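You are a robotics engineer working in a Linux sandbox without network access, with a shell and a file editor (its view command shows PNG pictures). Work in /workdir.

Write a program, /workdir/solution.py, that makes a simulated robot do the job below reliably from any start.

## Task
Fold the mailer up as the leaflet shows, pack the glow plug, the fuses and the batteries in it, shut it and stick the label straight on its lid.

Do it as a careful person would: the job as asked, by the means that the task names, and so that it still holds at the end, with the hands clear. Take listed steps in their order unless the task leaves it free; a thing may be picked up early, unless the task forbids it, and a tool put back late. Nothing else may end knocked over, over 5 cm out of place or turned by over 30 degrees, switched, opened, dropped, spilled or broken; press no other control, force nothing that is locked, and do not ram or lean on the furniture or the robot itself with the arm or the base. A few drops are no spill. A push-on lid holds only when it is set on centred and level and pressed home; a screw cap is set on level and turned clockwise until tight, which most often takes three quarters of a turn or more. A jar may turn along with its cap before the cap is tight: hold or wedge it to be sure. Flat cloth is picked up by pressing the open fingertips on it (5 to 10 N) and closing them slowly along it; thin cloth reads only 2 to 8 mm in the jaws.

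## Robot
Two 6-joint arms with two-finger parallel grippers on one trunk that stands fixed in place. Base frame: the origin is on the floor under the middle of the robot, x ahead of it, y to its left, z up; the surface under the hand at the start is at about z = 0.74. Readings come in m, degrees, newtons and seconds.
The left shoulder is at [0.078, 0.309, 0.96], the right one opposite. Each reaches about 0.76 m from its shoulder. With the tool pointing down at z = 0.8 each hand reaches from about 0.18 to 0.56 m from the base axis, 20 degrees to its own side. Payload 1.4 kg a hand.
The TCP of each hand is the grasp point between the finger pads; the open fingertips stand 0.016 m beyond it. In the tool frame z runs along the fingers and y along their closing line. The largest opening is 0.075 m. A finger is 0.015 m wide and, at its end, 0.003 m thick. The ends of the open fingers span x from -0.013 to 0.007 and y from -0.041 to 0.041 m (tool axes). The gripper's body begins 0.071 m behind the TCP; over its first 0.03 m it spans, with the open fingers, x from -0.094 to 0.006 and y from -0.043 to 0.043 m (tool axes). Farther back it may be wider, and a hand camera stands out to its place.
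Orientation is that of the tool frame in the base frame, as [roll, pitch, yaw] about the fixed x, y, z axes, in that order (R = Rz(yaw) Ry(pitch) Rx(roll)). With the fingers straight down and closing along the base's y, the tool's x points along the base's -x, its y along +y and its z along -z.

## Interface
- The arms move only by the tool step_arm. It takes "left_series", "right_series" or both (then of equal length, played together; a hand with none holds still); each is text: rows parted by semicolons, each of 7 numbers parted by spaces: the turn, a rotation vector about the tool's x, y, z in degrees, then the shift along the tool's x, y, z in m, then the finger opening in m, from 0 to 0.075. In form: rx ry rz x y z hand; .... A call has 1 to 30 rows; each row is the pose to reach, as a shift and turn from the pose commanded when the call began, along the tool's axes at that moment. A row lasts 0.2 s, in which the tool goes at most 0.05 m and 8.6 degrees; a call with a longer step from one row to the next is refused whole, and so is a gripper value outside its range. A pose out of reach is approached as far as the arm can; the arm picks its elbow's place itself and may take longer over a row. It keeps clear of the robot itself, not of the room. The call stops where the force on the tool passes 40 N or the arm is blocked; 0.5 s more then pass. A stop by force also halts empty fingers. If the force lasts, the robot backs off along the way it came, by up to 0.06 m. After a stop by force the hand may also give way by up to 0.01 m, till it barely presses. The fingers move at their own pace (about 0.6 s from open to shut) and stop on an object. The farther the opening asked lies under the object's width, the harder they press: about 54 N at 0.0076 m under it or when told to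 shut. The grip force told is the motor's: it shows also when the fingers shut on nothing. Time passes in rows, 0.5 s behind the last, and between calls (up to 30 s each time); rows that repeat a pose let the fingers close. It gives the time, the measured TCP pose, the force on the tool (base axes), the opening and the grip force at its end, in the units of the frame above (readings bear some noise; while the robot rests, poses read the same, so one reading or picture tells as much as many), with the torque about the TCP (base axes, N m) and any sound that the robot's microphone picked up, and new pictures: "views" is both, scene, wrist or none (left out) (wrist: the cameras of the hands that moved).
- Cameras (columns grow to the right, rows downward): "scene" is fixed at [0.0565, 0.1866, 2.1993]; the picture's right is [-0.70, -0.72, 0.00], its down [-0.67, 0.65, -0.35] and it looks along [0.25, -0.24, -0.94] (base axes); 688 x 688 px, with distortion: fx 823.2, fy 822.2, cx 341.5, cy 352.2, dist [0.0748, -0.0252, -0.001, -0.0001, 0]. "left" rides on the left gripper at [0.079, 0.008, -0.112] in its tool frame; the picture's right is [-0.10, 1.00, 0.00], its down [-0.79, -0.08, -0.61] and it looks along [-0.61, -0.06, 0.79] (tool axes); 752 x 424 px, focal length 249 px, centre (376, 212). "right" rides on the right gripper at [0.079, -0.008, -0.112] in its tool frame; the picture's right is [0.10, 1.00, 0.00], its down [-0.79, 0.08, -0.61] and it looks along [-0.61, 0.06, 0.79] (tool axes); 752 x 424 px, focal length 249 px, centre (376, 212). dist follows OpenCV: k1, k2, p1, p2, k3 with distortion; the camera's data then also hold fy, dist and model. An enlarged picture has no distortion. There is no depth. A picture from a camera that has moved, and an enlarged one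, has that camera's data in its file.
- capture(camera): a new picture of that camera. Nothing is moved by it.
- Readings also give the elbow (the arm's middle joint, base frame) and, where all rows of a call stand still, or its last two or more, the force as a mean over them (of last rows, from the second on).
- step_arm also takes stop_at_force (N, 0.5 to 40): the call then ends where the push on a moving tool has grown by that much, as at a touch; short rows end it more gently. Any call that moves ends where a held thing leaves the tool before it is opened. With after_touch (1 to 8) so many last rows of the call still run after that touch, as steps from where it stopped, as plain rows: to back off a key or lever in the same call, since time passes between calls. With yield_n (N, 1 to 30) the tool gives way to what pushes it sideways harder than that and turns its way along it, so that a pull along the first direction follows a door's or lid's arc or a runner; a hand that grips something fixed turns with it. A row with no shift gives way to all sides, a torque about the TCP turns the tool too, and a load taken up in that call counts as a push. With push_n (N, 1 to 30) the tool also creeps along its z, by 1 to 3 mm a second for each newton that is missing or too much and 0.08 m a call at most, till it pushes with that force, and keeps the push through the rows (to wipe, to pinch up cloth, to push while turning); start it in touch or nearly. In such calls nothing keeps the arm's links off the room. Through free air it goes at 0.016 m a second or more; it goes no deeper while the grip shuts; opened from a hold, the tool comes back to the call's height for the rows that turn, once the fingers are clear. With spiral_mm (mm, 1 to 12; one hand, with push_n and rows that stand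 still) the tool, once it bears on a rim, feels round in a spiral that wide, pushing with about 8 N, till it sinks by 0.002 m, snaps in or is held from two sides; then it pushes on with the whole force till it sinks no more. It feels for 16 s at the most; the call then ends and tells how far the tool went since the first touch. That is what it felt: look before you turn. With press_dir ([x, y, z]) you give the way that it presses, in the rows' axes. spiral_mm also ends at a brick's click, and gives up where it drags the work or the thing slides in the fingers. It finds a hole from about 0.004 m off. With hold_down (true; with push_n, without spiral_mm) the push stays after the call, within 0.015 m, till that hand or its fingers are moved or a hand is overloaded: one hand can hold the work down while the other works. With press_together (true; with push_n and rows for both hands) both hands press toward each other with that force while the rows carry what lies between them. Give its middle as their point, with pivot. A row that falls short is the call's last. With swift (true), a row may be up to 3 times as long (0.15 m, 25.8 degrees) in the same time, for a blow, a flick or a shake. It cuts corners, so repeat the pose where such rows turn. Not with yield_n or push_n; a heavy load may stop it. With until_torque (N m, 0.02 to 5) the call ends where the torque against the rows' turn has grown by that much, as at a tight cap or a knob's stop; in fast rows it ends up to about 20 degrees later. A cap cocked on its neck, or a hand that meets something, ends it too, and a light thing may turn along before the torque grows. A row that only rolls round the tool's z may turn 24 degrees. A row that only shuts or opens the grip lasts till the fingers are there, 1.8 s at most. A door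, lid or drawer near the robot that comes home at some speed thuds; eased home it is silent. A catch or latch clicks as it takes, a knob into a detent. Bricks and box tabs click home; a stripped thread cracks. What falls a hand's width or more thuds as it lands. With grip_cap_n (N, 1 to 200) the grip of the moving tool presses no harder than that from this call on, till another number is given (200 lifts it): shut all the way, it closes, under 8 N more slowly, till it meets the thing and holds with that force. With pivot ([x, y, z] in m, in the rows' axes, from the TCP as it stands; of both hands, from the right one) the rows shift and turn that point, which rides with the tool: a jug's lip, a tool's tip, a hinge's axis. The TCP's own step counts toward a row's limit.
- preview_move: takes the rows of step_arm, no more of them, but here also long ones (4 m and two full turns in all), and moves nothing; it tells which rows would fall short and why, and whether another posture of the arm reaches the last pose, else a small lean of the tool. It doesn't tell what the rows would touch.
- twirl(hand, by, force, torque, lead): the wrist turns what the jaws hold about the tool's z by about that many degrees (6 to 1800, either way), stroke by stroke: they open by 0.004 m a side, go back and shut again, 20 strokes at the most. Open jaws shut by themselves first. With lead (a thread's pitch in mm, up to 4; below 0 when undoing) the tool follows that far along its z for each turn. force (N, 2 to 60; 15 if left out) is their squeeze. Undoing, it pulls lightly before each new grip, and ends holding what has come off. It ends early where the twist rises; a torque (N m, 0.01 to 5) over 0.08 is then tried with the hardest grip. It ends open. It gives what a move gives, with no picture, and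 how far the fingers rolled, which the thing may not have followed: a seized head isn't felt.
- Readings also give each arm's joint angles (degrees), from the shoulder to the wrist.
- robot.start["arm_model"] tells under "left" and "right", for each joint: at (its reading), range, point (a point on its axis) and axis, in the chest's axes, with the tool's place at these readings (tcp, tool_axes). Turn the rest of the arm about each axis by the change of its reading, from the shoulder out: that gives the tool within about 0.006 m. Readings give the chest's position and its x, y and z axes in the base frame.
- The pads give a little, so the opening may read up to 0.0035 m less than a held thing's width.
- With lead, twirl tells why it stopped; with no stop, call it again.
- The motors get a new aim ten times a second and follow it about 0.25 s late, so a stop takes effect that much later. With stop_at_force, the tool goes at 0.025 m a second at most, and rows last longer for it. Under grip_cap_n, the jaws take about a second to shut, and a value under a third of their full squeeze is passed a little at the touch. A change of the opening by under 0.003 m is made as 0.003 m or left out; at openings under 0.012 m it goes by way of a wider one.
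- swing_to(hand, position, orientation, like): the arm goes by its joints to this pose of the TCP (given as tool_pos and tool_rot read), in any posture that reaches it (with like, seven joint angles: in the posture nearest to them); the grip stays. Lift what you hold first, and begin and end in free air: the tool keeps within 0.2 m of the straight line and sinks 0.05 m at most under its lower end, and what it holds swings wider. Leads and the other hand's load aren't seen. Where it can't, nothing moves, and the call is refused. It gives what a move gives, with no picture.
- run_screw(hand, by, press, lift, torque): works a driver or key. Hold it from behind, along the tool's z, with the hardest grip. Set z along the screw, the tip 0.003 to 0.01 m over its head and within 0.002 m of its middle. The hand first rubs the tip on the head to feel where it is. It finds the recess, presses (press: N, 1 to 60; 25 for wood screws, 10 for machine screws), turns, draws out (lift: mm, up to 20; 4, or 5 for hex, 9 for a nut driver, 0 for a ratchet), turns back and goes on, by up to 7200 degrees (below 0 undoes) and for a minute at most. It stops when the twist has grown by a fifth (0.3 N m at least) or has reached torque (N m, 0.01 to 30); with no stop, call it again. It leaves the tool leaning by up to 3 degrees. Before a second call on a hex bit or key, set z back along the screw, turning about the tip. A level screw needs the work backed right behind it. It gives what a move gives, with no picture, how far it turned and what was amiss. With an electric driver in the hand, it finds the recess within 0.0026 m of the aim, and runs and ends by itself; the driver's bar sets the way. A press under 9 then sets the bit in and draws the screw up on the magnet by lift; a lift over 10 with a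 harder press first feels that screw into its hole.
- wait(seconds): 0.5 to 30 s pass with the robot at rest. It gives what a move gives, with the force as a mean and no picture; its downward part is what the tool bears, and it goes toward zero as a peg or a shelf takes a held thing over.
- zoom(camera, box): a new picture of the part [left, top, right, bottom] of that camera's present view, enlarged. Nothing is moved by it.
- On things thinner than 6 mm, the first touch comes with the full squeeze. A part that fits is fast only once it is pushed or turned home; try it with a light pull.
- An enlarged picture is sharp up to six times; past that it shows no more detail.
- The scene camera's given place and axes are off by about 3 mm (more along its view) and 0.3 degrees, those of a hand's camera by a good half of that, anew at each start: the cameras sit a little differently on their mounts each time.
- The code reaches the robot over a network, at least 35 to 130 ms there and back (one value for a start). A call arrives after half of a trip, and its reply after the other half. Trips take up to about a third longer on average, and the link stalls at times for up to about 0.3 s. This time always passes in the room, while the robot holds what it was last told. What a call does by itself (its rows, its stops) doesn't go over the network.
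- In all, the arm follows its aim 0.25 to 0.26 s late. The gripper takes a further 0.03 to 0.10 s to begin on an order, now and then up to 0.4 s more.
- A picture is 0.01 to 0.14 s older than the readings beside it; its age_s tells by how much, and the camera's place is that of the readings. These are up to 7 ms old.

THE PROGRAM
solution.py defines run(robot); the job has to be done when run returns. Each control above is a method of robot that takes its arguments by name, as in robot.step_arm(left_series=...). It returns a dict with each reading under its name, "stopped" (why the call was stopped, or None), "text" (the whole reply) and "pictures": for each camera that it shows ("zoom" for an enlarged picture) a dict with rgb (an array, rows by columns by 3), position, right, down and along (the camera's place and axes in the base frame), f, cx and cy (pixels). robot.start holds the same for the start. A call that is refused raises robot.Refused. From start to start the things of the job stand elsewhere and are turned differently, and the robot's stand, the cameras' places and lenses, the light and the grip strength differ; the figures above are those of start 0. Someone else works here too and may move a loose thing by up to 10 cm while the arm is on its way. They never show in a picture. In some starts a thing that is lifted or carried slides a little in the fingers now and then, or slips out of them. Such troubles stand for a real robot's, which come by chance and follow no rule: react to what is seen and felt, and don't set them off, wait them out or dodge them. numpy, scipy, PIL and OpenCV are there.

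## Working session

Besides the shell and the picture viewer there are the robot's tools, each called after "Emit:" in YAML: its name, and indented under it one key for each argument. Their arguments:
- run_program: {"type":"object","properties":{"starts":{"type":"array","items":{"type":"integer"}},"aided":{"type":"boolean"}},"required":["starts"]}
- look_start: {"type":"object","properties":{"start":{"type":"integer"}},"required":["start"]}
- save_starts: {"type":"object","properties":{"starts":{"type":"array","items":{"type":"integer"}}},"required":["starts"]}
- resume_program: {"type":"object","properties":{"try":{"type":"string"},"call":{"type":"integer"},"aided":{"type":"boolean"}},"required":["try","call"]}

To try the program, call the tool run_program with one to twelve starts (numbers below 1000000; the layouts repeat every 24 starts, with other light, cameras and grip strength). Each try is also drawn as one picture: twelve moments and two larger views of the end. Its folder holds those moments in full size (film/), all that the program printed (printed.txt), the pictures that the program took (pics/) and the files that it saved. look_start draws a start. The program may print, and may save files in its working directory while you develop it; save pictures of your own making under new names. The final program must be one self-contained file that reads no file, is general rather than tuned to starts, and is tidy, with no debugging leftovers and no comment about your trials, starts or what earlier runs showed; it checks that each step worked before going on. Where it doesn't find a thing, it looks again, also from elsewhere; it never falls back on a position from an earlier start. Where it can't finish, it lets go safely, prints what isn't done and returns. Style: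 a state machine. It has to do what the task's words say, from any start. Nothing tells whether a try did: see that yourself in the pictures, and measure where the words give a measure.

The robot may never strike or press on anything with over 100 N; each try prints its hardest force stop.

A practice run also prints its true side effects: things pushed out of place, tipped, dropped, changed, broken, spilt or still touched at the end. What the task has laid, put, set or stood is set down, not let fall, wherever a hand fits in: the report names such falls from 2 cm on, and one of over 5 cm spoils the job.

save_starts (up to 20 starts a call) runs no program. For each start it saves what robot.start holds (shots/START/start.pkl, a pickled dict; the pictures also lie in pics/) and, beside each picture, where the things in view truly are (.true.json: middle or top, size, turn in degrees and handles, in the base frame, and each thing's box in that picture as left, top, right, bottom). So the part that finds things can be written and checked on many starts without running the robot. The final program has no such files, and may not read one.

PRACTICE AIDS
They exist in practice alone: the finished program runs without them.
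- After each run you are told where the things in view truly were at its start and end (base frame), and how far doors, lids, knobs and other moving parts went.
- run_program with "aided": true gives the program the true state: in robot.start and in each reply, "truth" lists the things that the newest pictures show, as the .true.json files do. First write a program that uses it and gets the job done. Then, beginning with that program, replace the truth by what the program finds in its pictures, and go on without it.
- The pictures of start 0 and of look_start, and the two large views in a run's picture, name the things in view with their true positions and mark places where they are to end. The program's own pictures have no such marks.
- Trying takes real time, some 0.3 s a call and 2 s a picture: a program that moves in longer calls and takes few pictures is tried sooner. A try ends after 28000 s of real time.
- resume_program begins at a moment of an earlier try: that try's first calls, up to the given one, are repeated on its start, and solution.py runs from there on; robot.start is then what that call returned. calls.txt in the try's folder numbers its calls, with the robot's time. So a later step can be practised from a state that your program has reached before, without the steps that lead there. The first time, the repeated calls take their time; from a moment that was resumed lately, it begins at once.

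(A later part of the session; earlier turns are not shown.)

```bash
cd /workdir && cat src/50_plan.py src/60_job.py
```

```text
# ---------------------------------------------------------------- room to work in

CLOSING_PLACE = flat_pose(424, -5, -90)
AMPLE, ENOUGH = 24, 11              # the margin that a move is planned with, and that it is still made with


def legs(*stops):
    """Poses, close together, that lead from each stop to the next."""
    poses = [stops[0]]
    for A, B in zip(stops, stops[1:]):
        distance, angle = gap(A, B)
        poses += [blend(A, B, t) for t in np.linspace(0, 1, int(np.ceil(max(distance / 22, angle / 6) - 0.05)) + 1)[1:]]
    return poses


def card_points(angles, poses):
    """Points on the edges of the mailer in each of these poses."""
    X = edge_places(angles, slice(None, None, 4), np.zeros(len(EDGE_PANEL[::4])))[0]
    return np.array([apply(M, X) for M in poses])


class Planner(Packer):
    """Finds the places at which the mailer can be worked on, and the ways to get it there and the cartons out of the way."""

    def __init__(self, robot):
        super().__init__(robot)
        self.side = 1           # where the lid lies while the front and the back wall are raised
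        self.sites = {}         # by the name of a move: the mailer's place for it, and the points that it sweeps

    def swept(self, M, keys, angles):
        return np.vstack([self.hand[sign].body(M @ T) for sign, T in keys] + [card_points(angles, [M])[0]])

    def margin(self, M, keys, angles=None):
        """How well hands reach these poses with the mailer at M, and keep off the shelf and the feeder."""
        margins = []
        for sign, T in keys:
            arm = self.hand[sign]
            q = arm.posture(M @ T)
            if q is None:
                return -100
            margins.append(3 * np.minimum(q - arm.low, arm.high - q).min())
        X = self.swept(M, keys, angles or self.angles)
        return min(*margins, shelf_distance(X), self.label.distance(X).min())

    def site(self, moves, places, start):
        """The place at which the most of these moves can be made in a row, and their number."""
        def merit(M):
            margins = []
            for move in moves:
                margins.append(self.margin(M, move.keys, move.bend.rest))
                if margins[-1] < AMPLE:
                    break
            good = [margin for margin in margins if margin >= AMPLE]
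            distance, angle = gap(start, M)
            return len(good), min(good + [45] if good else margins) - distance / 12 - angle

        (count, _), M = max(((merit(M), M) for M in places), key=lambda entry: entry[0])
        return M, max(count, 1)

    def plan(self):
        """Chooses the mailer's places for all moves up to the rolled sides."""
        M = self.mailer.M
        self.near, self.far = min(self.near, M[0, 3] - 30), max(self.far, card_points(self.angles, [M])[..., 0].max() + 5)
        options = []
        for side in (1, -1):
            moves, angles = rehearse(self.angles, lambda angles: wall_move(angles, side, self.front_enough))
            places = [flat_pose(405, y, 90 - 90 * side) for y in range(-80, 161, 20)]
            first, count = self.site(moves, places, M) if moves else (M, 0)
            options.append(((count, -gap(M, first)[1]), side, moves, places))
        _, self.side, moves, places = max(options, key=lambda option: option[0])
        stages = [(moves, places), (rehearse(angles, lambda angles: ear_move(angles) or side_move(angles))[0],
                                    [flat_pose(x, y, -90) for x in (400, 420) for y in range(40, 201, 20)])]
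        for moves, places in stages:
            while moves:
                goal, count = self.site(moves, places, M)
                way = card_points(moves[0].bend.rest, self.course(M, goal, moves[0].bend.rest)).reshape(-1, 3)
                for move in moves[:count]:
                    X = np.vstack([way, self.swept(goal, move.keys, move.bend.rest)])
                    self.sites[move.name], way = (goal, X[X[:, 2] < 50]), way[:0]
                LOG('site', goal[:2, 3], bearing(goal[:3, 0]), [(short(move.bend.crease), move.goal, int(self.margin(goal, move.keys, move.bend.rest))) for move in moves[:count]])
                M, moves = goal, moves[count:]

    def course(self, M, goal, angles):
        """The mailer's poses on its way to a goal. Without a handle it slides or turns, and turns only where there is room."""
        def about(pivot):
            return [T @ inv(MIDDLE) for T in legs(start, pose(pivot, start[:3, :3]), pose(pivot, end[:3, :3]), end)]

        if has_handle(angles):
            return legs(M, goal)
        start, end = M @ MIDDLE, goal @ MIDDLE
        distance, angle = gap(M, goal)
        if angle < (12 if distance > 25 else 4):
            return legs(M, shifted(M, (goal - M)[:3, 3]))
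        pivots = [T[:3, 3] for T in (start, end) if 380 < T[0, 3] < 475 and -60 < T[1, 3] < 170]
        options = []
        for pivot in pivots + [(x, y, 0) for x in (390, 415, 440, 465) for y in range(-40, 161, 25)]:
            poses = about(pivot)
            X = card_points(angles, poses)
            lack = (np.maximum(0, 28 - self.label.distance(X).min(1)) + np.maximum(0, X[..., 0].max(1) - self.far)
                    + np.maximum(0, 160 - X[..., 0].min(1)))
            slides = [np.linalg.norm(T[:3, 3] - pivot) > 14 for T in (start, end)]
            options.append((len(poses) + 12 * sum(slides) + lack.sum() / 2, poses if slides[0] else about(start[:3, 3])))
        return min(options, key=lambda option: option[0])[1]

    def in_the_way(self, X):
        return [carton for carton in self.cartons if not carton.packed and carton.T is not None and carton.distance(X).min() < 24]

    def way_out(self, carton, zone, later):
        """What it costs to drag a carton out of a zone, and better out of a later one too; and the fingers' poses for it."""
        card = card_points(self.angles, [self.mailer.M])[0]
        others = np.vstack([other.rim() for other in self.cartons if other is not carton and other.T is not None] + [UP * 1000])
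        least = [min(limit, carton.distance(X).min() - 1) for X, limit in ((card, 6), (others, 12))]
        options = []
        for x in range(int(np.clip(carton.T[0, 3], 310, 365)), 580, 22):
            for y in range(170, 525, 22):
                way = legs(carton.T, pose([x, y, carton.height], carton.T[:3, :3]))
                near = [np.array([carton.distance(X, T).min() for T in way]) for X in (card, others)]
                if len(way) > 1 and near[0].min() >= max(least[0], 0.5):
                    lacks = [(38 - carton.distance(X, way[-1]).min()) * weight for X, weight in ((zone, 30), (later, 5), (others, 10))]
                    options.append((22 * len(way) + np.maximum(lacks, 0).sum() + 300 * (near[1].min() < least[1]), way))
        for cost, way in sorted(options, key=lambda option: option[0])[:40]:
            if self.carton_grasp(carton, way[-1]) is not None:
                poses = self.dragging(carton, way)
                if poses:
                    return cost, poses
        return np.inf, None

    def label_plan(self):
        """The way of holding the label, and the mailer's place, that leave the most room for peeling and laying it."""
        M, options = self.mailer.M, []
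        places = [M] + [pose([425, y, 0], M[:3, :3]) for y in (0, -45, -90, -130)]
        for style in [(camera, lean, tilt) for tilt in (45, 33) for camera in (180, 0) for lean in (0, 20, -20, 40)]:
            poses = [self.label.T @ T for T in peeling(style)]
            postures = [self.right.posture(T) for T in poses]
            if any(q is None for q in postures):
                continue
            reach = min(3 * np.minimum(postures - self.right.low, self.right.high - postures).min(),
                        shelf_distance(np.vstack([self.right.body(T) for T in poses])))
            keys = [(1, T) for T in laying(style)[::3] + [shifted(laying(style)[0], UP * 45), BESIDE_LABEL]]
            keys += [(-1, T) for T in (on_label(10, 40), on_label(10, -38), shifted(on_label(10, 40), UP * 60))]
            hands = apart(self.left.body(M @ on_label(8, 34)), self.right.body(M @ laying(style)[-1]))
            for place in places:
                merit = min(reach, self.margin(place, keys), hands - 25, 30) - gap(M, place)[0] / 25 - abs(style[1]) / 10 - (45 - style[2]) / 3
                options.append((merit, style, place))
        if not options:
            raise Trouble('the label is out of reach')
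        LOG('label plan', max(options, key=lambda option: option[0])[:2])
        return max(options, key=lambda option: option[0])[1:]


# ---------------------------------------------------------------- the job

class GiveUp(Exception):
    """A step has failed too often."""


class Job(Planner):
    """The state machine. Each state does one thing and names the next state; take_stock goes by what has been seen."""

    def __init__(self, robot):
        super().__init__(robot)
        self.attempts = Counter()
        self.wanted = None          # the course on which the mailer is to be moved
        self.corrections = 0        # how many short moves of the mailer have been made in a row
        self.blocking = None        # the cartons to be moved, and the zone that they are to leave
        self.inspected = False
        self.style = None           # how the label is held
        self.label_state = 'on the feeder'

    def run(self):
        state = 'survey'
        try:
            while state != 'done':
                state = self.step(state)
        except GiveUp as reason:
            print('Stopped:', reason)
            self.leave()
        for _, work in self.undone():
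            print('Not done:', work)

    def step(self, state):
        try:
            return getattr(self, state)()
        except (Trouble, self.rig.robot.Refused) as trouble:
            LOG('TROUBLE', state, trouble)
            self.attempt('trouble in ' + state, 8, str(trouble))
            return 'recover'

    def attempt(self, name, limit, reason='it does not succeed'):
        """Counts an attempt at something, and tells how many went before."""
        self.attempts[name] += 1
        if self.attempts[name] > limit:
            raise GiveUp('%s: %s' % (name, reason))
        return self.attempts[name] - 1

    def undone(self):
        """The states whose work is not done, in their order, each with its work."""
        angles, shut = self.angles, self.angles['lid'] > 80
        steps = [('raise_walls', 'raising the front and the back wall', wall_move(angles, self.side, self.front_enough)),
                 ('fold_ears', 'folding the ears in', ear_move(angles)),
                 ('seat_tabs', 'pressing the tabs home', self.unseated()),
                 ('roll_sides', 'rolling the side walls in', side_move(angles)),
                 ('pack', 'packing the goods', not all(carton.packed for carton in self.cartons)),
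                 ('fold_wings', 'folding the wings of the lid', not shut and wing_move(angles, self.wings_enough)),
                 ('fold_flap', 'folding the tuck flap', not shut and angles['flap'] < 42),
                 ('shut_lid', 'shutting the lid', not shut),
                 ('peel_label', 'peeling the label off', self.label_state == 'on the feeder'),
                 ('lay_label', 'laying the label on the lid', self.label_state in ('on the feeder', 'in the hand')),
                 ('smooth_label', 'sticking the label down straight', self.label_state != 'stuck')]
        return [(state, work) for state, work, pending in steps if pending]

    def unseated(self):
        return [sign for sign in SIDES if rolled(self.angles, sign) and self.tabs[sign] < 2]

    def take_stock(self):
        return (self.undone() + [('finish', '')])[0][0]

    # -------- getting ready

    def survey(self):
        pictures = {name: Picture(data, name) for name, data in self.rig.robot.start['pictures'].items()}
        self.mailer.place(450, 0, 0)
        self.mailer.place(*self.mailer.search(pictures['scene'], (450, 0, 0), 200, 180), 6, 3)
        self.mailer.observe(pictures['scene'])
        self.mailer.observe(pictures['left'], pictures['right'])
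        for thing in self.things:
            self.spot(thing, pictures['scene'])
        for arm in self.hand.values():
            self.rig.swing_to(arm, arm.posture(pose([330, 250 * arm.side, 170], attitude(150 * arm.side))))
        self.look()
        return 'lay_plan'

    def lay_plan(self):
        missing = [thing for thing in self.things if thing.T is None]
        if missing:
            self.find(*missing)
            self.park(self.left, self.right)
        self.plan()
        return 'take_stock'

    def head_for(self, goal, X=None):
        """The state that brings the mailer nearer to a goal, or clears the way there and the points X of cartons."""
        self.wanted = self.course(self.mailer.M, goal, self.angles)
        zone = card_points(self.angles, self.wanted).reshape(-1, 3)
        return self.clear(zone if X is None else np.vstack([zone, X])) or 'move_mailer'

    def clear(self, zone):
        """The state that clears a zone of cartons, or None if there are none in it."""
        self.blocking = self.in_the_way(zone), zone
        return 'move_carton' if self.blocking[0] else None

    def move_carton(self):
        self.attempt('moving the cartons', 24)
        cartons, zone = self.blocking
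        later = np.vstack([zone] + [X for name, (_, X) in self.sites.items() if name not in self.attempts and not self.inspected])
        ways = [(*self.way_out(carton, zone, later), carton) for carton in cartons]
        _, poses, carton = min(ways, key=lambda way: way[0])
        if poses is None:
            raise Trouble('the %s cannot be moved' % carton.name)
        LOG('drag', carton.name, poses[0][:2, 3], poses[-1][:2, 3], [round(way[0]) for way in ways if way[1]])
        if self.right.true_pose()[1, 3] > -150:
            self.park(self.right)
        self.drag(carton, poses)
        return 'take_stock'

    def move_mailer(self):
        self.attempt('moving the mailer', 20)
        LOG('move', self.wanted[0][:2, 3], bearing(self.wanted[0][:3, 0]), '->', self.wanted[-1][:2, 3], bearing(self.wanted[-1][:3, 0]))
        course = self.wanted
        self.corrections = self.corrections + 1 if len(course) < 4 else 0
        turns = [gap(A, B)[1] > 0.1 for A, B in zip(course, course[1:])]
        leg = course[:(turns + [not turns[0]]).index(not turns[0]) + 1]
        if has_handle(self.angles):
            self.steer(course)
        elif turns[0]:
            self.swivel(leg)
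        else:
            self.slide(leg)
        return 'take_stock'

    def lies_at(self, goal, distance, angle):
        """Whether the mailer lies within these bounds of a goal. They widen with each small correction that falls short."""
        return (gap(self.mailer.M, goal) < np.array([distance, angle]) * (1 + self.corrections / 4)).all()

    def make_room(self, move):
        """The state that makes room for a move, or None if it can be made where the mailer lies."""
        if move.name not in self.sites:
            return 'lay_plan'
        M, goal = self.mailer.M, self.sites[move.name][0]
        needed = 0 if self.lies_at(goal, 12, 5) else ENOUGH
        if self.lies_at(goal, 6, 4) or self.lies_at(goal, np.inf, 13) and self.margin(M, move.keys) > needed:
            return self.clear(self.swept(M, move.keys, self.angles))
        return self.head_for(goal, self.swept(goal, move.keys, self.angles))

    def make_ready_to_close(self):
        """The state that brings the mailer to where it is packed and shut, or None if it is there."""
        return None if self.lies_at(CLOSING_PLACE, 20, 7) else self.head_for(CLOSING_PLACE)

    # -------- folding

    def make(self, move):
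        if state := self.make_room(move):
            return state
        self.attempt(move.name, 5)
        if isinstance(move.bend, Roll):
            self.roll(move)
        elif isinstance(move.bend, Prise):
            self.prise(move)
        else:
            self.fold(move)
        return self.check(move)

    def check(self, move):
        """Takes a second look at a crease that does not clearly show the angle that a move was to leave it at."""
        crease = move.bend.crease
        if abs(self.angles[crease] - move.bend.outcome(move.goal)[crease]) > 14 or self.mailer.doubt[crease] > 5:
            self.review(crease)
        return 'take_stock'

    def raise_walls(self):
        move = wall_move(self.angles, self.side, self.front_enough)
        if move.bend.crease == 'front' and self.attempts[move.name] > 2:
            self.front_enough = 55
        return self.make(move)

    def fold_ears(self):
        self.front_enough = 45      # handling the mailer lets the wall sag
        return self.make(ear_move(self.angles))

    def roll_sides(self):
        return self.make(side_move(self.angles))

    def seat_tabs(self):
        """Tabs that have not been heard to click are pressed home. If they stay silent throughout, they were home."""
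        sign = self.unseated()[0]
        before = self.attempt('the tabs on the ' + SIDES[sign], 9)
        if before == 3:
            self.relock(self.hand[sign], sign)
        else:
            self.seat(self.hand[sign], sign, (0, -26, 22)[before % 3])
        if before >= 6 and rolled(self.angles, sign):
            self.count_tabs(sign, 2)
        return 'take_stock'

    # -------- packing

    def pack(self):
        if self.load:
            return 'set_carton_in'
        if state := self.make_ready_to_close():
            return state
        loose = [carton for carton in self.cartons if not carton.packed]
        if not self.inspected or any(carton.T is None for carton in loose):
            self.park(self.left)
            self.go((self.right, self.at(shifted(on_wall(1), [60, -10, 90]))))
            self.find(*loose)
            self.inspected = True
        next_ones = loose[:1] if loose[0].in_front else loose
        for carton in next_ones:
            G = self.carton_grasp(carton, carton.T)
            if G is not None:
                self.attempt('picking up the ' + carton.name, 8)
                self.pick(carton, G)
                return 'pack'
        self.blocking = next_ones, card_points(self.angles, [self.mailer.M])[0]
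        return 'move_carton'

    def set_carton_in(self):
        self.set_in()
        return 'check_packing'

    def check_packing(self):
        T = self.inspect()
        alone = not any(carton.packed for carton in self.cartons[1:])
        if T is not None and self.cartons[0].packed and alone and T[1, 3] > -24 and self.attempt('making room inside', 9) < 3:
            self.nudge(T)
            return 'check_packing'
        for carton in self.cartons:
            carton.T = None if carton.packed else carton.T
        return 'take_stock'

    # -------- shutting and labelling

    def fold_wings(self):
        if state := self.make_ready_to_close():
            return state
        move = wing_move(self.angles, self.wings_enough)
        if self.attempt(move.name, 7) % 2:
            self.wings_enough -= 3
        self.fold(move)
        return self.check(move)

    def fold_flap(self):
        if state := self.make_ready_to_close():
            return state
        self.attempt('folding the flap', 4)
        self.review('flap')
        self.crease_flap(self.right, self.left, 1)
        return 'take_stock'

    def shut_lid(self):
        self.attempt('shutting the lid', 4)
        self.tuck(self.right, 1)
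        return 'take_stock'

    def peel_label(self):
        self.style, place = self.label_plan()
        if not self.lies_at(place, 20, 5):
            return self.head_for(place)
        self.attempt('peeling the label', 6)
        self.park(self.left)
        if self.peel(self.style):
            self.label_state = 'in the hand'
        return 'take_stock'

    def lay_label(self):
        self.attempt('laying the label', 3)
        self.lay(self.style)
        self.label_state = 'on the lid'
        return 'take_stock'

    def smooth_label(self):
        self.attempt('smoothing the label', 2, 'it is not seen to lie straight on the lid')
        self.smooth()
        T = self.label_on_lid()
        if T is not None and abs(wrap(bearing(T[:3, 0]), 180)) < 10:
            self.label_state = 'stuck'
        return 'take_stock'

    def finish(self):
        self.park(self.left, self.right)
        self.look()
        return 'take_stock' if self.undone() else 'done'

    # -------- when something has gone wrong

    def let_go(self, arm):
        """A hand that carries nothing eases off, opens if it grips the card, and backs away along its fingers."""
        path = Path(arm).to(arm.true_pose(), rows=2, within=np.inf)
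        if arm.width > 1:
            path.grip(max(arm.opening, arm.width + 20)).dwell(3)
        back = np.clip(230 - path.pose[2, 3], 0, 85)
        self.rig.play(path.by(back * (UP / 4 - path.pose[:3, 2]), within=np.inf), grip_cap_n=200)
        self.rig.play(self.up(arm, 110))

    def recover(self):
        """Gets the hands clear and looks at everything afresh."""
        if self.load and self.left.width < 5:
            self.load, self.left.shape = None, HAND_POINTS
        busy = [self.left] * bool(self.load) + [self.right] * (self.label_state == 'in the hand')
        for arm in self.hand.values():
            if arm not in busy:
                self.let_go(arm)
        self.mailer.disturb(10, 4)
        self.review(*[name for name in WALLS + ('lid', 'flap') if self.angles['back'] > 8])
        if not self.sites:
            return 'lay_plan'
        if self.load:
            return 'take_stock'
        if self.inspected and not all(carton.packed for carton in self.cartons):
            self.inspected = False
            return 'check_packing'
        self.find(*[carton for carton in self.cartons if not carton.packed])
        return 'take_stock'

    def leave(self):
        """Sets down what is held, and takes the hands away."""
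        try:
            if self.load:
                self.go((self.left, shifted(self.load[1], UP * 30)))
                self.unload(self.load[1])
            for arm in self.hand.values():
                self.let_go(arm)
            self.park(self.left, self.right)
        except (Trouble, self.rig.robot.Refused) as trouble:
            print('The hands are not clear:', trouble)


def run(robot):
    Job(robot).run()
```

```bash
cd /workdir && cat src/38_moves.py src/40_skills.py | head -c 29000
```

```text
# ---------------------------------------------------------------- where fingers meet the card

CARD = 2 * HALF
WALL = 61       # the height of a double wall
LID = 60.5      # the height of the shut lid
ELASTIC = 16    # a crease bent by less than this springs back all the way
WALLS = ('front', 'back')
SIDES = {1: 'right', -1: 'left'}
KEPT = 0.55     # the share of a deep bend that stays
MIDDLE = pose([0, 40, 0])       # the flat mailer turns in the least room about this point
LIFTED = 10     # from this angle on, fingers get under a panel's edge
UPRIGHT = 64    # an ear that stays at this angle is folded


def on_edge(panel, angles, x, R, overlap):
    """Shut fingers that bear on a panel's free edge from outside and reach past it by the overlap."""
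    F, away = panel_frames(angles)[panel], AWAY[panel]
    edge = away * (OUTLINE[panel] @ away[:2]).max() + abs(np.cross(away, UP)) * x
    along, normal = F[:3, :3] @ away, F[:3, 2]
    inward = -R[:, 1] * np.sign(R[:, 1] @ away)
    face = unit(np.cross(np.cross(away, UP), inward))
    face = unit(face * -np.sign(face @ R[:, 2]) + 0.17 * inward)
    tip = apply(F, edge - UP * HALF) - overlap * (face if face @ normal > 0 else along)
    return pose(tip - 3 * inward, R)


def on_face(panel, angles, spot, R):
    """Shut fingers that bear on a panel's outer face, with their tips behind a spot on it."""
    F = panel_frames(angles)[panel]
    points = SHUT_FINGERS @ R.T @ F[:3, :3] + [*spot, 0]
    depth = points[outside(OUTLINE[panel], points) < 0, 2].max() + HALF
    return pose(apply(F, [*spot, -depth]), R)


class Bend:
    """The way of a hand that bends a crease.

    place(angles) gives the hand's pose. panel is the one that it pushes: across, and inward to its crease.
    give tells how far other creases yield meanwhile.
    """

    def __init__(self, angles, crease, panel, place, push, inward=0.0, give=None):
        self.rest, self.crease, self.panel, self.place = dict(angles), crease, panel, place
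        self.push, self.inward, self.give = push, inward, give or {}
        self.start = angles[crease]
        self.shift, self.outward, self.easing = np.zeros(3), 0.0, (45, 75)
        self.marks = (60, 100, 125)     # the angles at which the hand checks that it keeps its way

    def load(self, angle):
        return np.clip((angle - self.start) / ELASTIC, 0, 1)

    def angles(self, angle):
        given = {name: self.rest[name] + give * self.load(angle) for name, give in self.give.items()}
        return {**self.rest, **given, self.crease: angle}

    def pose(self, angle):
        return shifted(self.place(self.angles(angle)), self.shift)

    def opening(self, angle):
        return 0

    def directions(self, angle):
        """Along the pushed panel, away from its crease, and across it."""
        F = panel_frames(self.angles(angle))[self.panel]
        return F[:3, :3] @ AWAY[self.panel], F[:3, 2]

    def aside(self, angle):
        """The level direction in which the fingers come off the card."""
        along, across = self.directions(angle)
        upright_crease = self.panel.endswith(('ear', 'wing'))
        return heading(bearing(-across)) if upright_crease else AWAY[self.panel]

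    def force(self, angle):
        along, across = self.directions(angle)
        return across * self.push * self.load(angle) + along * (self.outward - np.interp(angle, self.easing, [self.inward, 0]))

    def left_at(self, angle):
        """The angle that the crease keeps after it was bent to this one."""
        return max(self.start, KEPT * angle - np.interp(angle, [20, 130], [8, 0]))

    def outcome(self, angle):
        """The angles that all creases concerned keep."""
        given = {name: self.rest[name] + max(0, give - ELASTIC) for name, give in self.give.items()}
        return {**given, self.crease: self.left_at(angle)}


def room_under(panel, angles, R):
    """How far fingers can reach past a panel's edge before they meet the table."""
    return max(0, on_edge(panel, angles, 0, R, 0)[2, 3] - standing(R, 0, 0)[2, 3])


def edge_bend(angles, crease, panel, x, R, overlap, push, inward, give=None):
    """A bend by a free edge, with as much of the overlap as there is room for."""
    overlap = min(overlap, room_under(panel, angles, R) / -R[2, 2])
    return Bend(angles, crease, panel, lambda bent: on_edge(panel, bent, x, R, overlap), push, inward, give)


class Prise(Bend):
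    """Lifts a flat panel with one hand: one finger bears on the card behind the crease, and the other grips the edge."""

    def __init__(self, angles, panel, x, camera):
        super().__init__(angles, panel, panel, None, 0)
        away = AWAY[panel]
        edge = away * (OUTLINE[panel] @ away[:2]).max() + [x, 0, HALF]
        self.first, self.width = pose(edge + away * (5 - OPEN / 2), attitude(camera, (bearing(away), 2.2))), OPEN

    def pose(self, angle):
        away = AWAY[self.panel]
        pivot = self.first[:3, 3] - away * (self.width / 2 + 1.5) + UP * HALF
        R = turn(np.cross(away, UP) * (angle - self.start) / 1.1)
        return pose(pivot - R @ pivot, R) @ self.first

    def opening(self, angle):
        return OPEN


class Lift(Bend):
    """Lifts a flat side: the pad of an open finger bears on its edge from outside, and rises."""

    def __init__(self, angles, side):
        super().__init__(angles, side + ' outer', side + ' inner', None, 2.5, 9.5, {side + ' top': 30, side + ' inner': 16})
        self.easing, self.sign = (2, 25), AWAY[self.panel][0]

    def pose(self, angle):
        T = on_edge(self.panel, self.angles(angle), 0, leaning(off_the_lid(self.rest), 7, self.sign), 0)
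        return shifted(T, self.shift - T[:3, 1] * np.sign(T[0, 1]) * self.sign * (3 + self.opening(angle) / 2))

    def opening(self, angle):
        return 44


def leaning(forward, outward, sign):
    """With the lid away from the robot: a hand that leans back from the lid, and out to the side of that sign."""
    return attitude(-90, (-90, forward), (90 - 90 * sign, outward))


def off_the_lid(angles):
    """How far a hand over a side has to lean back to keep clear of the lid."""
    return np.interp(angles['back'], [58, 90], [0, 27])


def ear_bend(angles, ear):
    sign = AWAY[ear][0]

    def place(bent):
        angle = bent[ear]
        if 'front' in ear:
            R = leaning(np.interp(angle, [0, 150], [5, 25]), np.interp(angle, [0, 150], [20, 10]), sign)
            return on_face(ear, bent, (sign * 122, -84), R)
        R = leaning(np.interp(angle, [15, 85, 150], [0, 38, 45]), np.interp(angle, [70, 150], [45, 12]), sign)
        return on_face(ear, bent, (sign * 119, 80), R)

    return Bend(angles, ear, ear, place, 1.8, 0.8)


def wing_bend(angles, wing):
    sign = AWAY[wing][0]

    def place(bent):
        angle = bent[wing]
        bent['lid'] += np.interp(angle, [40, 110, 150], [2, 0, -13]) * min(1, (angle - angles[wing]) / ELASTIC)
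        return on_face(wing, bent, (sign * 118, 174), leaning(np.interp(angle, [15, 85, 155], [0, 35, 48]), 50, sign))

    bend = Bend(angles, wing, wing, place, 1.8, 0.8)
    bend.marks = (45, 75, 100, 125)
    return bend


def on_base(sign):
    return standing(leaning(32, 12, sign), sign * 35, -2, CARD)


def over_wall(sign):
    """Fingertips on the base, from a hand that reaches over a double wall."""
    return standing(leaning(27, 15, sign), sign * 28, -6, CARD)


def on_wall(sign):
    return standing(leaning(28, 35, sign), sign * 89, -12, WALL)


def on_front(angles, camera, x, lean):
    """Fingers astride the front wall."""
    R = attitude(camera, (camera, lean), (-90, np.clip(90 - angles['front'], 0, 24)))
    return pose(apply(panel_frames(angles)['front'], [x * cos(camera), -88, 0]), R)


def on_corner(angles, sign, lean, opening, panel):
    """Fingers astride the flap's crease, with the front one on the flap or the back one on the lid."""
    R = attitude(90 - 90 * sign, (90 - 90 * sign, 18), (-90, lean))
    way = 1 if panel == 'flap' else -1
    spot = apply(panel_frames(angles)[panel], (sign * 15, 224.3 + 30 * way, -HALF))
    return pose(spot + R[:, 1] * np.sign(R[1, 1]) * way * opening / 2 - R[:, 2] * 2, R)


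def on_flap(angles, sign):
    """Fingers that take the flap by its faces."""
    R = attitude(90 - 90 * sign, (90 - 90 * sign, 20), (-90, angles['back'] + angles['lid'] + angles['flap'] - 90))
    return pose(apply(panel_frames(angles)['flap'], (sign * 25, 236, 0)), R)


def between(stages, step=12):
    """Rows of numbers that lead from each stage to the next, without the first."""
    stages = np.array(stages, float)
    return [a + t * (b - a) for a, b in zip(stages, stages[1:])
            for t in np.linspace(0, 1, int(abs(b - a).max() / step) + 2)[1:]]


def ear_spots(angles, sign, reach=35):
    """Spots on the slanting top edges of the front and the back ear at one side, this far from their creases."""
    frames, side = panel_frames(angles), SIDES[sign]
    x, y = sign * (90 + reach), np.interp(reach, [28, 52.5], [111, 97])
    return np.array([apply(frames[side + ' front ear'], (x, -y, 0)), apply(frames[side + ' back ear'], (x, y, 0))])


def on_ears(angles, sign, reach=35):
    """Open fingers that lie across these spots: their pose and opening."""
    front, back = ear_spots(angles, sign, reach)
    R = attitude(90 + 90 * sign, (90 - 90 * sign, 50))
    return pose((front + back) / 2 + R @ [14, 0, 8], R), back[1] - front[1] - 9


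def double_wall(sign):
    """The angles of a side that is rolled in."""
    return {SIDES[sign] + part: angle for part, angle in ((' outer', 90), (' top', 88), (' inner', 92), (' front ear', 90), (' back ear', 90))}


class Roll(Bend):
    """Raises a side wall and rolls its inner wall down: first with one finger, then between the two.

    Its angle is the outer wall's up to 90, and goes on with the turn of the inner wall.
    """

    def __init__(self, angles, side):
        super().__init__(angles, side + ' outer', side + ' inner', None, 1.7, 1.0)
        self.top, self.sign = side + ' top', AWAY[self.panel][0]
        turned = angles[self.top] + angles[self.panel]
        self.begun = 105 + turned if turned > 65 else 0      # the angle to which an earlier roll has left it

    def angles(self, angle):
        turned = max(self.rest[self.top] + self.rest[self.panel] + 15 * self.load(angle), angle - 90)
        top = min(turned * 0.72, 105)
        return {**self.rest, self.crease: min(angle, 90), self.top: top, self.panel: turned - top}

    def grasp(self, angle):
        """The hand's pose and opening."""
        if angle < self.begun:
            T, opening = self.grasp(self.begun)
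            frames = [panel_frames(self.angles(stage))[self.crease] for stage in (angle, self.begun)]
            return frames[0] @ inv(frames[1]) @ T, opening
        lean = np.interp(angle, [90, 180, 240], [30, 13, -7])
        R = leaning(31, lean, self.sign)
        outward = R[:, 1] * np.sign(R[0, 1]) * self.sign
        upper = on_edge(self.panel, self.angles(angle), 0, R, np.interp(angle, [220, 250], [36, 10]))
        upper = shifted(upper, -outward * np.interp(angle, [150, 225], [0, 3]))
        wall = 93.2 + HALF + np.interp(angle, [135, 190, 245], [30, 16, 4])
        opening = 72 if angle < 135 else np.clip((wall - self.sign * upper[0, 3]) / cos(lean), 14, 72)
        return shifted(upper, outward * opening / 2), opening

    def pose(self, angle):
        return self.grasp(angle)[0]

    def opening(self, angle):
        return self.grasp(angle)[1]

    def force(self, angle):
        along, across = self.directions(angle)
        wall = -AWAY[self.panel] * np.interp(angle, [200, 270], [0, 2])
        push = np.interp(angle, [60, 120, 160, 220, 240], [self.push, 3, 5.5, 5.5, 1]) * self.load(angle)
        return across * push + along * np.interp(angle, [45, 90, 220, 240], [-1, 0, 0, 2]) + wall

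    def outcome(self, angle):
        return double_wall(self.sign)


def has_handle(angles):
    """Whether the mailer can be taken by its front wall."""
    return angles['front'] > 45 > angles['lid']


def flat_spots(angles):
    """Where fingertips can bear on the mailer to drag it."""
    if angles['lid'] > 45:
        return [(0, 0, LID)]
    spots = [('base', 0, 0), ('lid', 0, 168), ('flap', 0, 248), ('back', 0, 85)]
    for sign, side in SIDES.items():
        spots += [(panel, sign * x, y) for panel, x, y in (
            ('base', 60, 0), (side + ' inner', 188, 0), (side + ' outer', 122, 0), ('front', 45, -84),
            (side + ' front ear', 112, -84), (side + ' back ear', 112, 84), (side + ' wing', 100, 180))]
    frames = panel_frames(angles)
    return [(x, y, CARD) for panel, x, y in spots if apply(frames[panel], (x, y, 0))[2] < 9]


# ---------------------------------------------------------------- the order of the folds

class Move:
    """A bend up to a goal, by the right hand (sign 1) or the left one (-1), and where the other hand holds the mailer.

    keys are poses that the hands pass, each with its hand's sign.
    """

    def __init__(self, sign, bend, goal, held=None, holding='press'):
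        self.sign, self.bend, self.goal, self.held, self.holding = sign, bend, goal, held, holding
        self.name = 'bending the %s to %d degrees' % (bend.crease, goal)
        poses = [bend.pose(angle) for angle in np.linspace(bend.start, goal, 4)]
        self.beside = shifted(poses[0], bend.aside(bend.start) * (9 if isinstance(bend, Lift) else 12))
        self.above = shifted(self.beside, -poses[0][:3, 2] * 55)
        self.keys = [(sign, T) for T in poses + [shifted(self.beside, bend.aside(bend.start) * bend.opening(bend.start) / 2), raised(self.above, 85)]]
        self.keys += [] if held is None else [(-sign, held), (-sign, raised(held, 85))]


def raised(T, height):
    return shifted(T, UP * max(0, height - T[2, 3]))


def wall_move(angles, side, enough):
    """The next move that stands the back wall up, and the front wall to this angle, with the lid to the left (side 1) or the right (-1)."""
    x, camera = -35 * side, 90 + 90 * side
    if any(angles[name] > 40 for name in PANELS if name.endswith('ear')):
        return None
    if angles['back'] < 30 and angles['flap'] < LIFTED:
        return Move(-side, Prise(angles, 'flap', x, camera), 42)
    if angles['front'] < LIFTED:
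        return Move(-side, Prise(angles, 'front', x, camera), 42)
    if angles['back'] < 60 and angles['front'] < 45:
        bend = edge_bend(angles, 'back', 'flap', 1.5 * x, attitude(camera, (90, 35)), 22, 1.3, 0.7, {'lid': 12, 'flap': 4})
        return Move(-side, bend, 131, standing(attitude(camera, (-90, 50)), 0, -35, CARD))
    if angles['front'] < enough:
        lean, y = (35, 35) if angles['back'] < 30 else (10, 13)
        bend = edge_bend(angles, 'front', 'front', x, attitude(camera, (-90, 45)), 16, 5.5, 2)
        bend.marks = (60, 85, 97, 108, 118, 128)
        return Move(side, bend, 139, standing(attitude(camera, (90, lean)), x, y, CARD))
    return None


def rolled(angles, sign):
    """Whether a side is a double wall. Only then does its outer wall stay upright."""
    outer, top, inner = (angles[SIDES[sign] + part] for part in (' outer', ' top', ' inner'))
    return outer > 80 and top + inner > 90


def holding_down(angles, sign):
    return over_wall(sign) if rolled(angles, sign) else on_base(sign)


def ear_move(angles):
    """The next move that folds an ear in, with the lid away from the robot."""
    for sign, side in SIDES.items():
        for ear in (side + ' back ear', side + ' front ear'):
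            if angles[ear] < UPRIGHT and angles[side + ' outer'] < 25:
                return Move(sign, ear_bend(angles, ear), 150, holding_down(angles, -sign))
    return None


def side_move(angles):
    """The next move that lifts both sides off the table, raises one and rolls it into a double wall."""
    rooms = {sign: room_under(side + ' inner', angles, leaning(0, 0, sign)) for sign, side in SIDES.items() if not rolled(angles, sign)}
    for sign in sorted(rooms, key=lambda sign: rooms[sign] >= 4):
        side, room, held = SIDES[sign], rooms[sign], holding_down(angles, -sign)
        outer, top, inner = (side + part for part in (' outer', ' top', ' inner'))
        if room < 4:
            return Move(sign, Lift(angles, side), 17, held)
        if room < 68 and angles[outer] < 45:
            R = leaning(off_the_lid(angles), 25, sign)
            return Move(sign, edge_bend(angles, outer, inner, 0, R, min(room - 2, 14), 1.7, 2, {top: 12, inner: 16}), 70, held)
        if rolled(angles, -sign):
            return Move(sign, Roll(angles, side), 250, on_front(angles, 90 + 90 * sign, 40, 42), 'pinch')
        return Move(sign, Roll(angles, side), 250, on_ears(angles, -sign)[0], 'clamp')
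    return None


def wing_move(angles, enough):
    """The next move that folds a wing of the lid to this angle, while the other hand pinches the front wall."""
    for sign, side in SIDES.items():
        if angles[side + ' wing'] < enough:
            return Move(sign, wing_bend(angles, side + ' wing'), 168, on_front(angles, 90 + 90 * sign, 40, 25), 'pinch')
    return None


def rehearse(angles, next_move):
    """All moves that follow from these angles, and the angles in the end."""
    moves = []
    while move := next_move(angles):
        moves.append(move)
        angles = {**angles, **move.bend.outcome(move.goal)}
    return moves, angles


# ---------------------------------------------------------------- skills

HOLD = 22       # the force with which a hand holds the mailer down
CLAMPED = 81    # at this angle of the front and the back wall, their ears still clear a side that is not yet raised
DRAG = 10       # that with which a fingertip bears on what it drags


def shelf_distance(X):
    """How near points come to the shelf that the robot's arms stand on."""
    return np.max([X[:, 0] - 155, abs(X[:, 1]) - 425, X[:, 2] - 170], 0).min()


def apart(X, Y):
    return cKDTree(X).query(Y)[0].min()


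def longest(tracks):
    """Of hands, each with a track, the first with the longest one."""
    arm, track = max(tracks, key=lambda entry: len(entry[1]))
    if len(track) < 2:
        raise Trouble('the mailer is out of reach')
    return arm, track


class Worker:
    """The movements that the job is made of. Poses are given in the mailer's frame."""

    def __init__(self, robot):
        self.rig = Rig(robot)
        self.left, self.right = self.rig.arms['left'], self.rig.arms['right']
        self.hand = {1: self.right, -1: self.left}
        self.mailer = Tracker(self.rig)
        self.angles = self.mailer.angles
        self.cartons, self.label = goods(), Label()
        self.things = self.cartons + [self.label]
        self.tabs = Counter()               # by a side's sign: how many of its two tabs have clicked home
        self.front_enough = 70              # the angle that the front wall has to keep
        self.wings_enough = 86              # from this angle on, a wing is expected to slip inside its wall
        self.near, self.far = 348, 625      # from where to where ahead of the robot the table is known to be free

    def at(self, T):
        return self.mailer.M @ T

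    def way(self, v):
        return self.mailer.M[:3, :3] @ v

    def where(self, arm):
        return inv(self.mailer.M) @ arm.true_pose()

    @staticmethod
    def up(arm, height):
        """The path on which a hand eases off and rises to a height."""
        path = Path(arm).by(NO_FORCE, rows=1 + int(np.linalg.norm(arm.force) > 8))
        rise = height - path.pose[2, 3]
        return path.by(UP * rise, within=np.inf) if rise > 3 else path

    def room(self, X, but=None):
        """How near points come to the robot's own shelf or the things on the table."""
        things = [thing.distance(X).min() for thing in self.things if thing.T is not None and thing is not but]
        return min([shelf_distance(X)] + things)

    def clearance(self, arm, poses, shape=None, but=None):
        """How near a hand in these poses comes to the mailer or to anything else."""
        X = np.vstack([arm.body(T, shape) for T in poses])
        return min(self.room(X, but), card_distance(self.angles, apply(inv(self.mailer.M), X)))

    def other(self, arm):
        return self.left if arm is self.right else self.right

    def nearest_first(self):
        return (self.left, self.right) if self.mailer.M[1, 3] > 0 else (self.right, self.left)

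    def route(self, arm, T, height=80, alone=True):
        """A path that rises to a height and goes on to a pose of the base frame, by a detour where it must."""
        other = self.other(arm).body(self.other(arm).true_pose())

        def room(poses):
            hands = [apart(arm.body(step), other) - 14 for step in poses if alone]
            return min([self.clearance(arm, poses)] + hands)

        start = self.up(arm, height).pose
        enough = min(22, room([start, T]) - 3)
        detours = [np.zeros(3), UP * 70, self.way([0, -110, 0]), np.array([-70, 0, 30]), np.array([-110, 0, 90]), np.array([0, 90 * arm.side, 20])]
        ways = [(shifted(start, a), shifted(T, b)) for a in detours for b in detours]
        paths = []
        for A, B in sorted(ways, key=lambda w: gap(start, w[0])[0] + gap(*w)[0] + gap(w[1], T)[0]):
            path = self.up(arm, height).grip(0)
            first = len(path.rows) - 1
            if all(max(gap(start, step)) <= 1 or arm.posture(step) is not None for step in (A, B, T)):
                for step in (A, B, T):
                    if max(gap(path.pose, step)) > 1.5:
                        path.swing(step)
                paths.append((room([arm.forward(row[0]) for row in path.rows[first:]]), path))
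                if paths[-1][0] >= enough:
                    break
        if not paths:
            raise Trouble('the %s hand cannot reach its place' % arm.name)
        return max(paths, key=lambda entry: entry[0])[1]

    def go(self, *goals, height=80, **options):
        """Takes hands to poses of the base frame. One waits for the other as long as it takes to keep them apart."""
        paths = [self.route(arm, T, height, len(goals) == 1) for arm, T in goals]
        if len(paths) == 2:
            tracks = [[path.arm.body(path.arm.forward(row[0])) for row in path.rows] for path in paths]

            def merit(delay):
                n = max(map(len, tracks)) + abs(delay)
                rows = [np.clip(np.arange(n) - max(0, way * delay), 0, len(track) - 1) for track, way in zip(tracks, (1, -1))]
                return min(45, *[apart(tracks[0][i], tracks[1][j]) for i, j in zip(*rows)]) - abs(delay) / 10

            delay = max((0, 4, -4, 9, -9, len(tracks[1]), -len(tracks[0])), key=merit)
            paths[delay < 0].rows[:0] = paths[delay < 0].rows[:1] * abs(delay)
        self.rig.play(*paths, **options)
        self.rig.rest()
        for arm, T in goals:
            if arm.slack or gap(arm.true_pose(), T)[0] > 12:
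                LOG('RESYNC', arm.name, arm.slack, (arm.true_pose() - T)[:3, 3])
                self.rig.swing_to(arm, arm.aim - arm.offset)

    def park(self, *arms, beyond=()):
        """Takes hands out to their own sides, beyond the mailer and these poses, from where their cameras overlook it."""
        y = np.clip([T[1, 3] for T in (self.mailer.M, *beyond)], -130, 160)
        self.go(*[(arm, pose([300, arm.side * (305 + max(arm.side * y)), 190], attitude(130 * arm.side, (150 * arm.side, 12)))) for arm in arms])

    def look(self):
        """Checks the mailer's place and creases with the hands' cameras."""
        if not self.mailer.observe(*map(self.rig.picture, HANDS)):
            raise Trouble('the mailer is not to be seen')

    def review(self, *creases):
        """Looks at the whole mailer from both sides, with an open mind about these creases."""
        self.park(self.left, self.right)
        self.mailer.expect({name: self.angles[name] for name in creases}, UNSURE)
        self.look()

    def approach(self, height, *goals, **options):
        """Takes hands to this height above their places and looks; again if the mailer has been moved."""
        for _ in range(3):
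            before = self.mailer.M
            self.go(*[(arm, self.at(raised(T, height))) for arm, T in goals], height=max(height, 80), **options)
            self.look()
            if max(gap(before, self.mailer.M)) < 15:
                return
        raise Trouble('the mailer does not lie still')

    def hold(self, arm, T, force, against=NO_FORCE):
        """A hand comes down on the card and presses."""
        T = self.at(T)
        against = self.way(against)
        path = Path(arm).grip(0).to(shifted(T, UP * 12), rows=3).dwell().to(T, -UP * 2, rows=2).dwell()
        self.rig.play(path.to(T, (against - UP * force) / 2, rows=2))
        if abs(arm.true_pose()[2, 3] - T[2, 3]) > 14:
            raise Trouble('the %s hand did not come down on the card' % arm.name)
        excess = np.clip(arm.felt[2] - force / 2, -4, 10)
        self.rig.play(Path(arm).to(T, against - UP * (force - excess), rows=2))
        REP('hold', arm)

    def pinch(self, arm, T, depth=45, force=30):
        """Takes a panel between the fingers."""
        self.rig.play(Path(arm).grip(30).to(self.at(shifted(T, -T[:3, 2] * depth)), rows=2).to(self.at(T), step=15))
        self.rig.settle(arm, self.at(T), 2.5)
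        self.rig.play(Path(arm).grip(0).dwell(3), grip_cap_n=force)
        REP('pinched', arm)
        if arm.width < 1:
            raise Trouble('the fingers missed the card')

    def unpinch(self, arm):
        path = Path(arm).to(arm.true_pose(), rows=2).grip(30).dwell(3)
        self.rig.play(path.by(-path.pose[:3, 2] * 60), grip_cap_n=200)

    def clamp(self, arm, sign):
        """Takes hold of the front and the back wall by the ears at one side, and draws them nearly upright."""
        bias = 1
        for _ in range(6):
            walls = np.array([self.angles[name] for name in WALLS])
            reach = next((r for r in range(35, 45) if on_ears(self.angles, sign, r)[1] < OPEN), 45)
            path = Path(arm)
            for t in np.r_[0, 0, np.linspace(0, 1, 9)]:
                T, opening = on_ears({**self.angles, **dict(zip(WALLS, walls + t * (CLAMPED + 2 - walls)))}, sign, reach)
                above = not path.rows
                path.grip(opening).to(self.at(shifted(T, [0, bias, 10 * above])), -UP * min(18, 2 * len(path.rows)), rows=1 + 2 * above)
            self.rig.play(path.dwell())
            self.mailer.expect(dict.fromkeys(WALLS, CLAMPED), UNSURE)
            self.look()
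            REP('clamped r%d est %.1f %.1f' % (reach, self.angles['front'], self.angles['back']), arm)
            front, back = (self.angles[name] for name in WALLS)
            if reach < 39 and abs(front - back) < 7 and abs(front + back - 2 * CLAMPED) < 14:
                return
            bias += np.clip(0.25 * (front - back), -2.5, 2.5) * (reach < 39)
            self.rig.play(self.up(arm, 80))
            self.mailer.expect({name: min(self.angles[name], 76) for name in WALLS}, 6)
            self.look()
        raise Trouble('the front and the back wall do not come upright')

    def set_walls(self, move, goal):
        """The holding hand takes the front and the back wall from where they were last seen to this angle."""
        holder, wanted = self.hand[-move.sign], dict.fromkeys(WALLS, goal)
        if move.holding == 'pinch':
            self.rig.play(Path(holder).by(NO_FORCE, force=self.way([0, goal - 90, -16]), rows=2))
            return
        now, then = (ear_spots(angles, -move.sign) for angles in (self.angles, {**self.angles, **wanted}))
        spans = [(back - front)[1:] for front, back in (now, then)]
        R = turn(np.array([np.clip(bearing(spans[1]) - bearing(spans[0]), -6, 6), 0, 0]))
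        T = self.at(pose(then.mean(0) - R @ now.mean(0), R) @ inv(self.mailer.M) @ holder.forward(holder.aim))
        change = np.linalg.norm(spans[1]) - np.linalg.norm(spans[0])
        LOG('   set_walls roll %.1f change %.1f' % (bearing(spans[1]) - bearing(spans[0]), change))
        opening = max(holder.opening + change * (abs(change) > 1.5), 13)
        self.rig.play(Path(holder).grip(opening).to(T, holder.force, rows=3).dwell())
        self.mailer.expect(wanted, 5)

    def withdraw(self, height, *arms):
        self.rig.play(*[self.up(arm, height) for arm in arms])
        self.look()

    def touch(self, move):
        """One hand holds the mailer, and the other comes against the card where the bend begins."""
        arm, holder, bend = self.hand[move.sign], self.hand[-move.sign], move.bend
        touch, aside = bend.pose(bend.start), bend.aside(bend.start)
        above, beside = move.above, move.beside
        if move.holding == 'pinch':
            self.park(arm)
            self.approach(90, (holder, move.held))
            self.pinch(holder, move.held)
            self.rig.play(Path(holder).to(holder.true_pose(), -UP * 16, rows=2))
      
```

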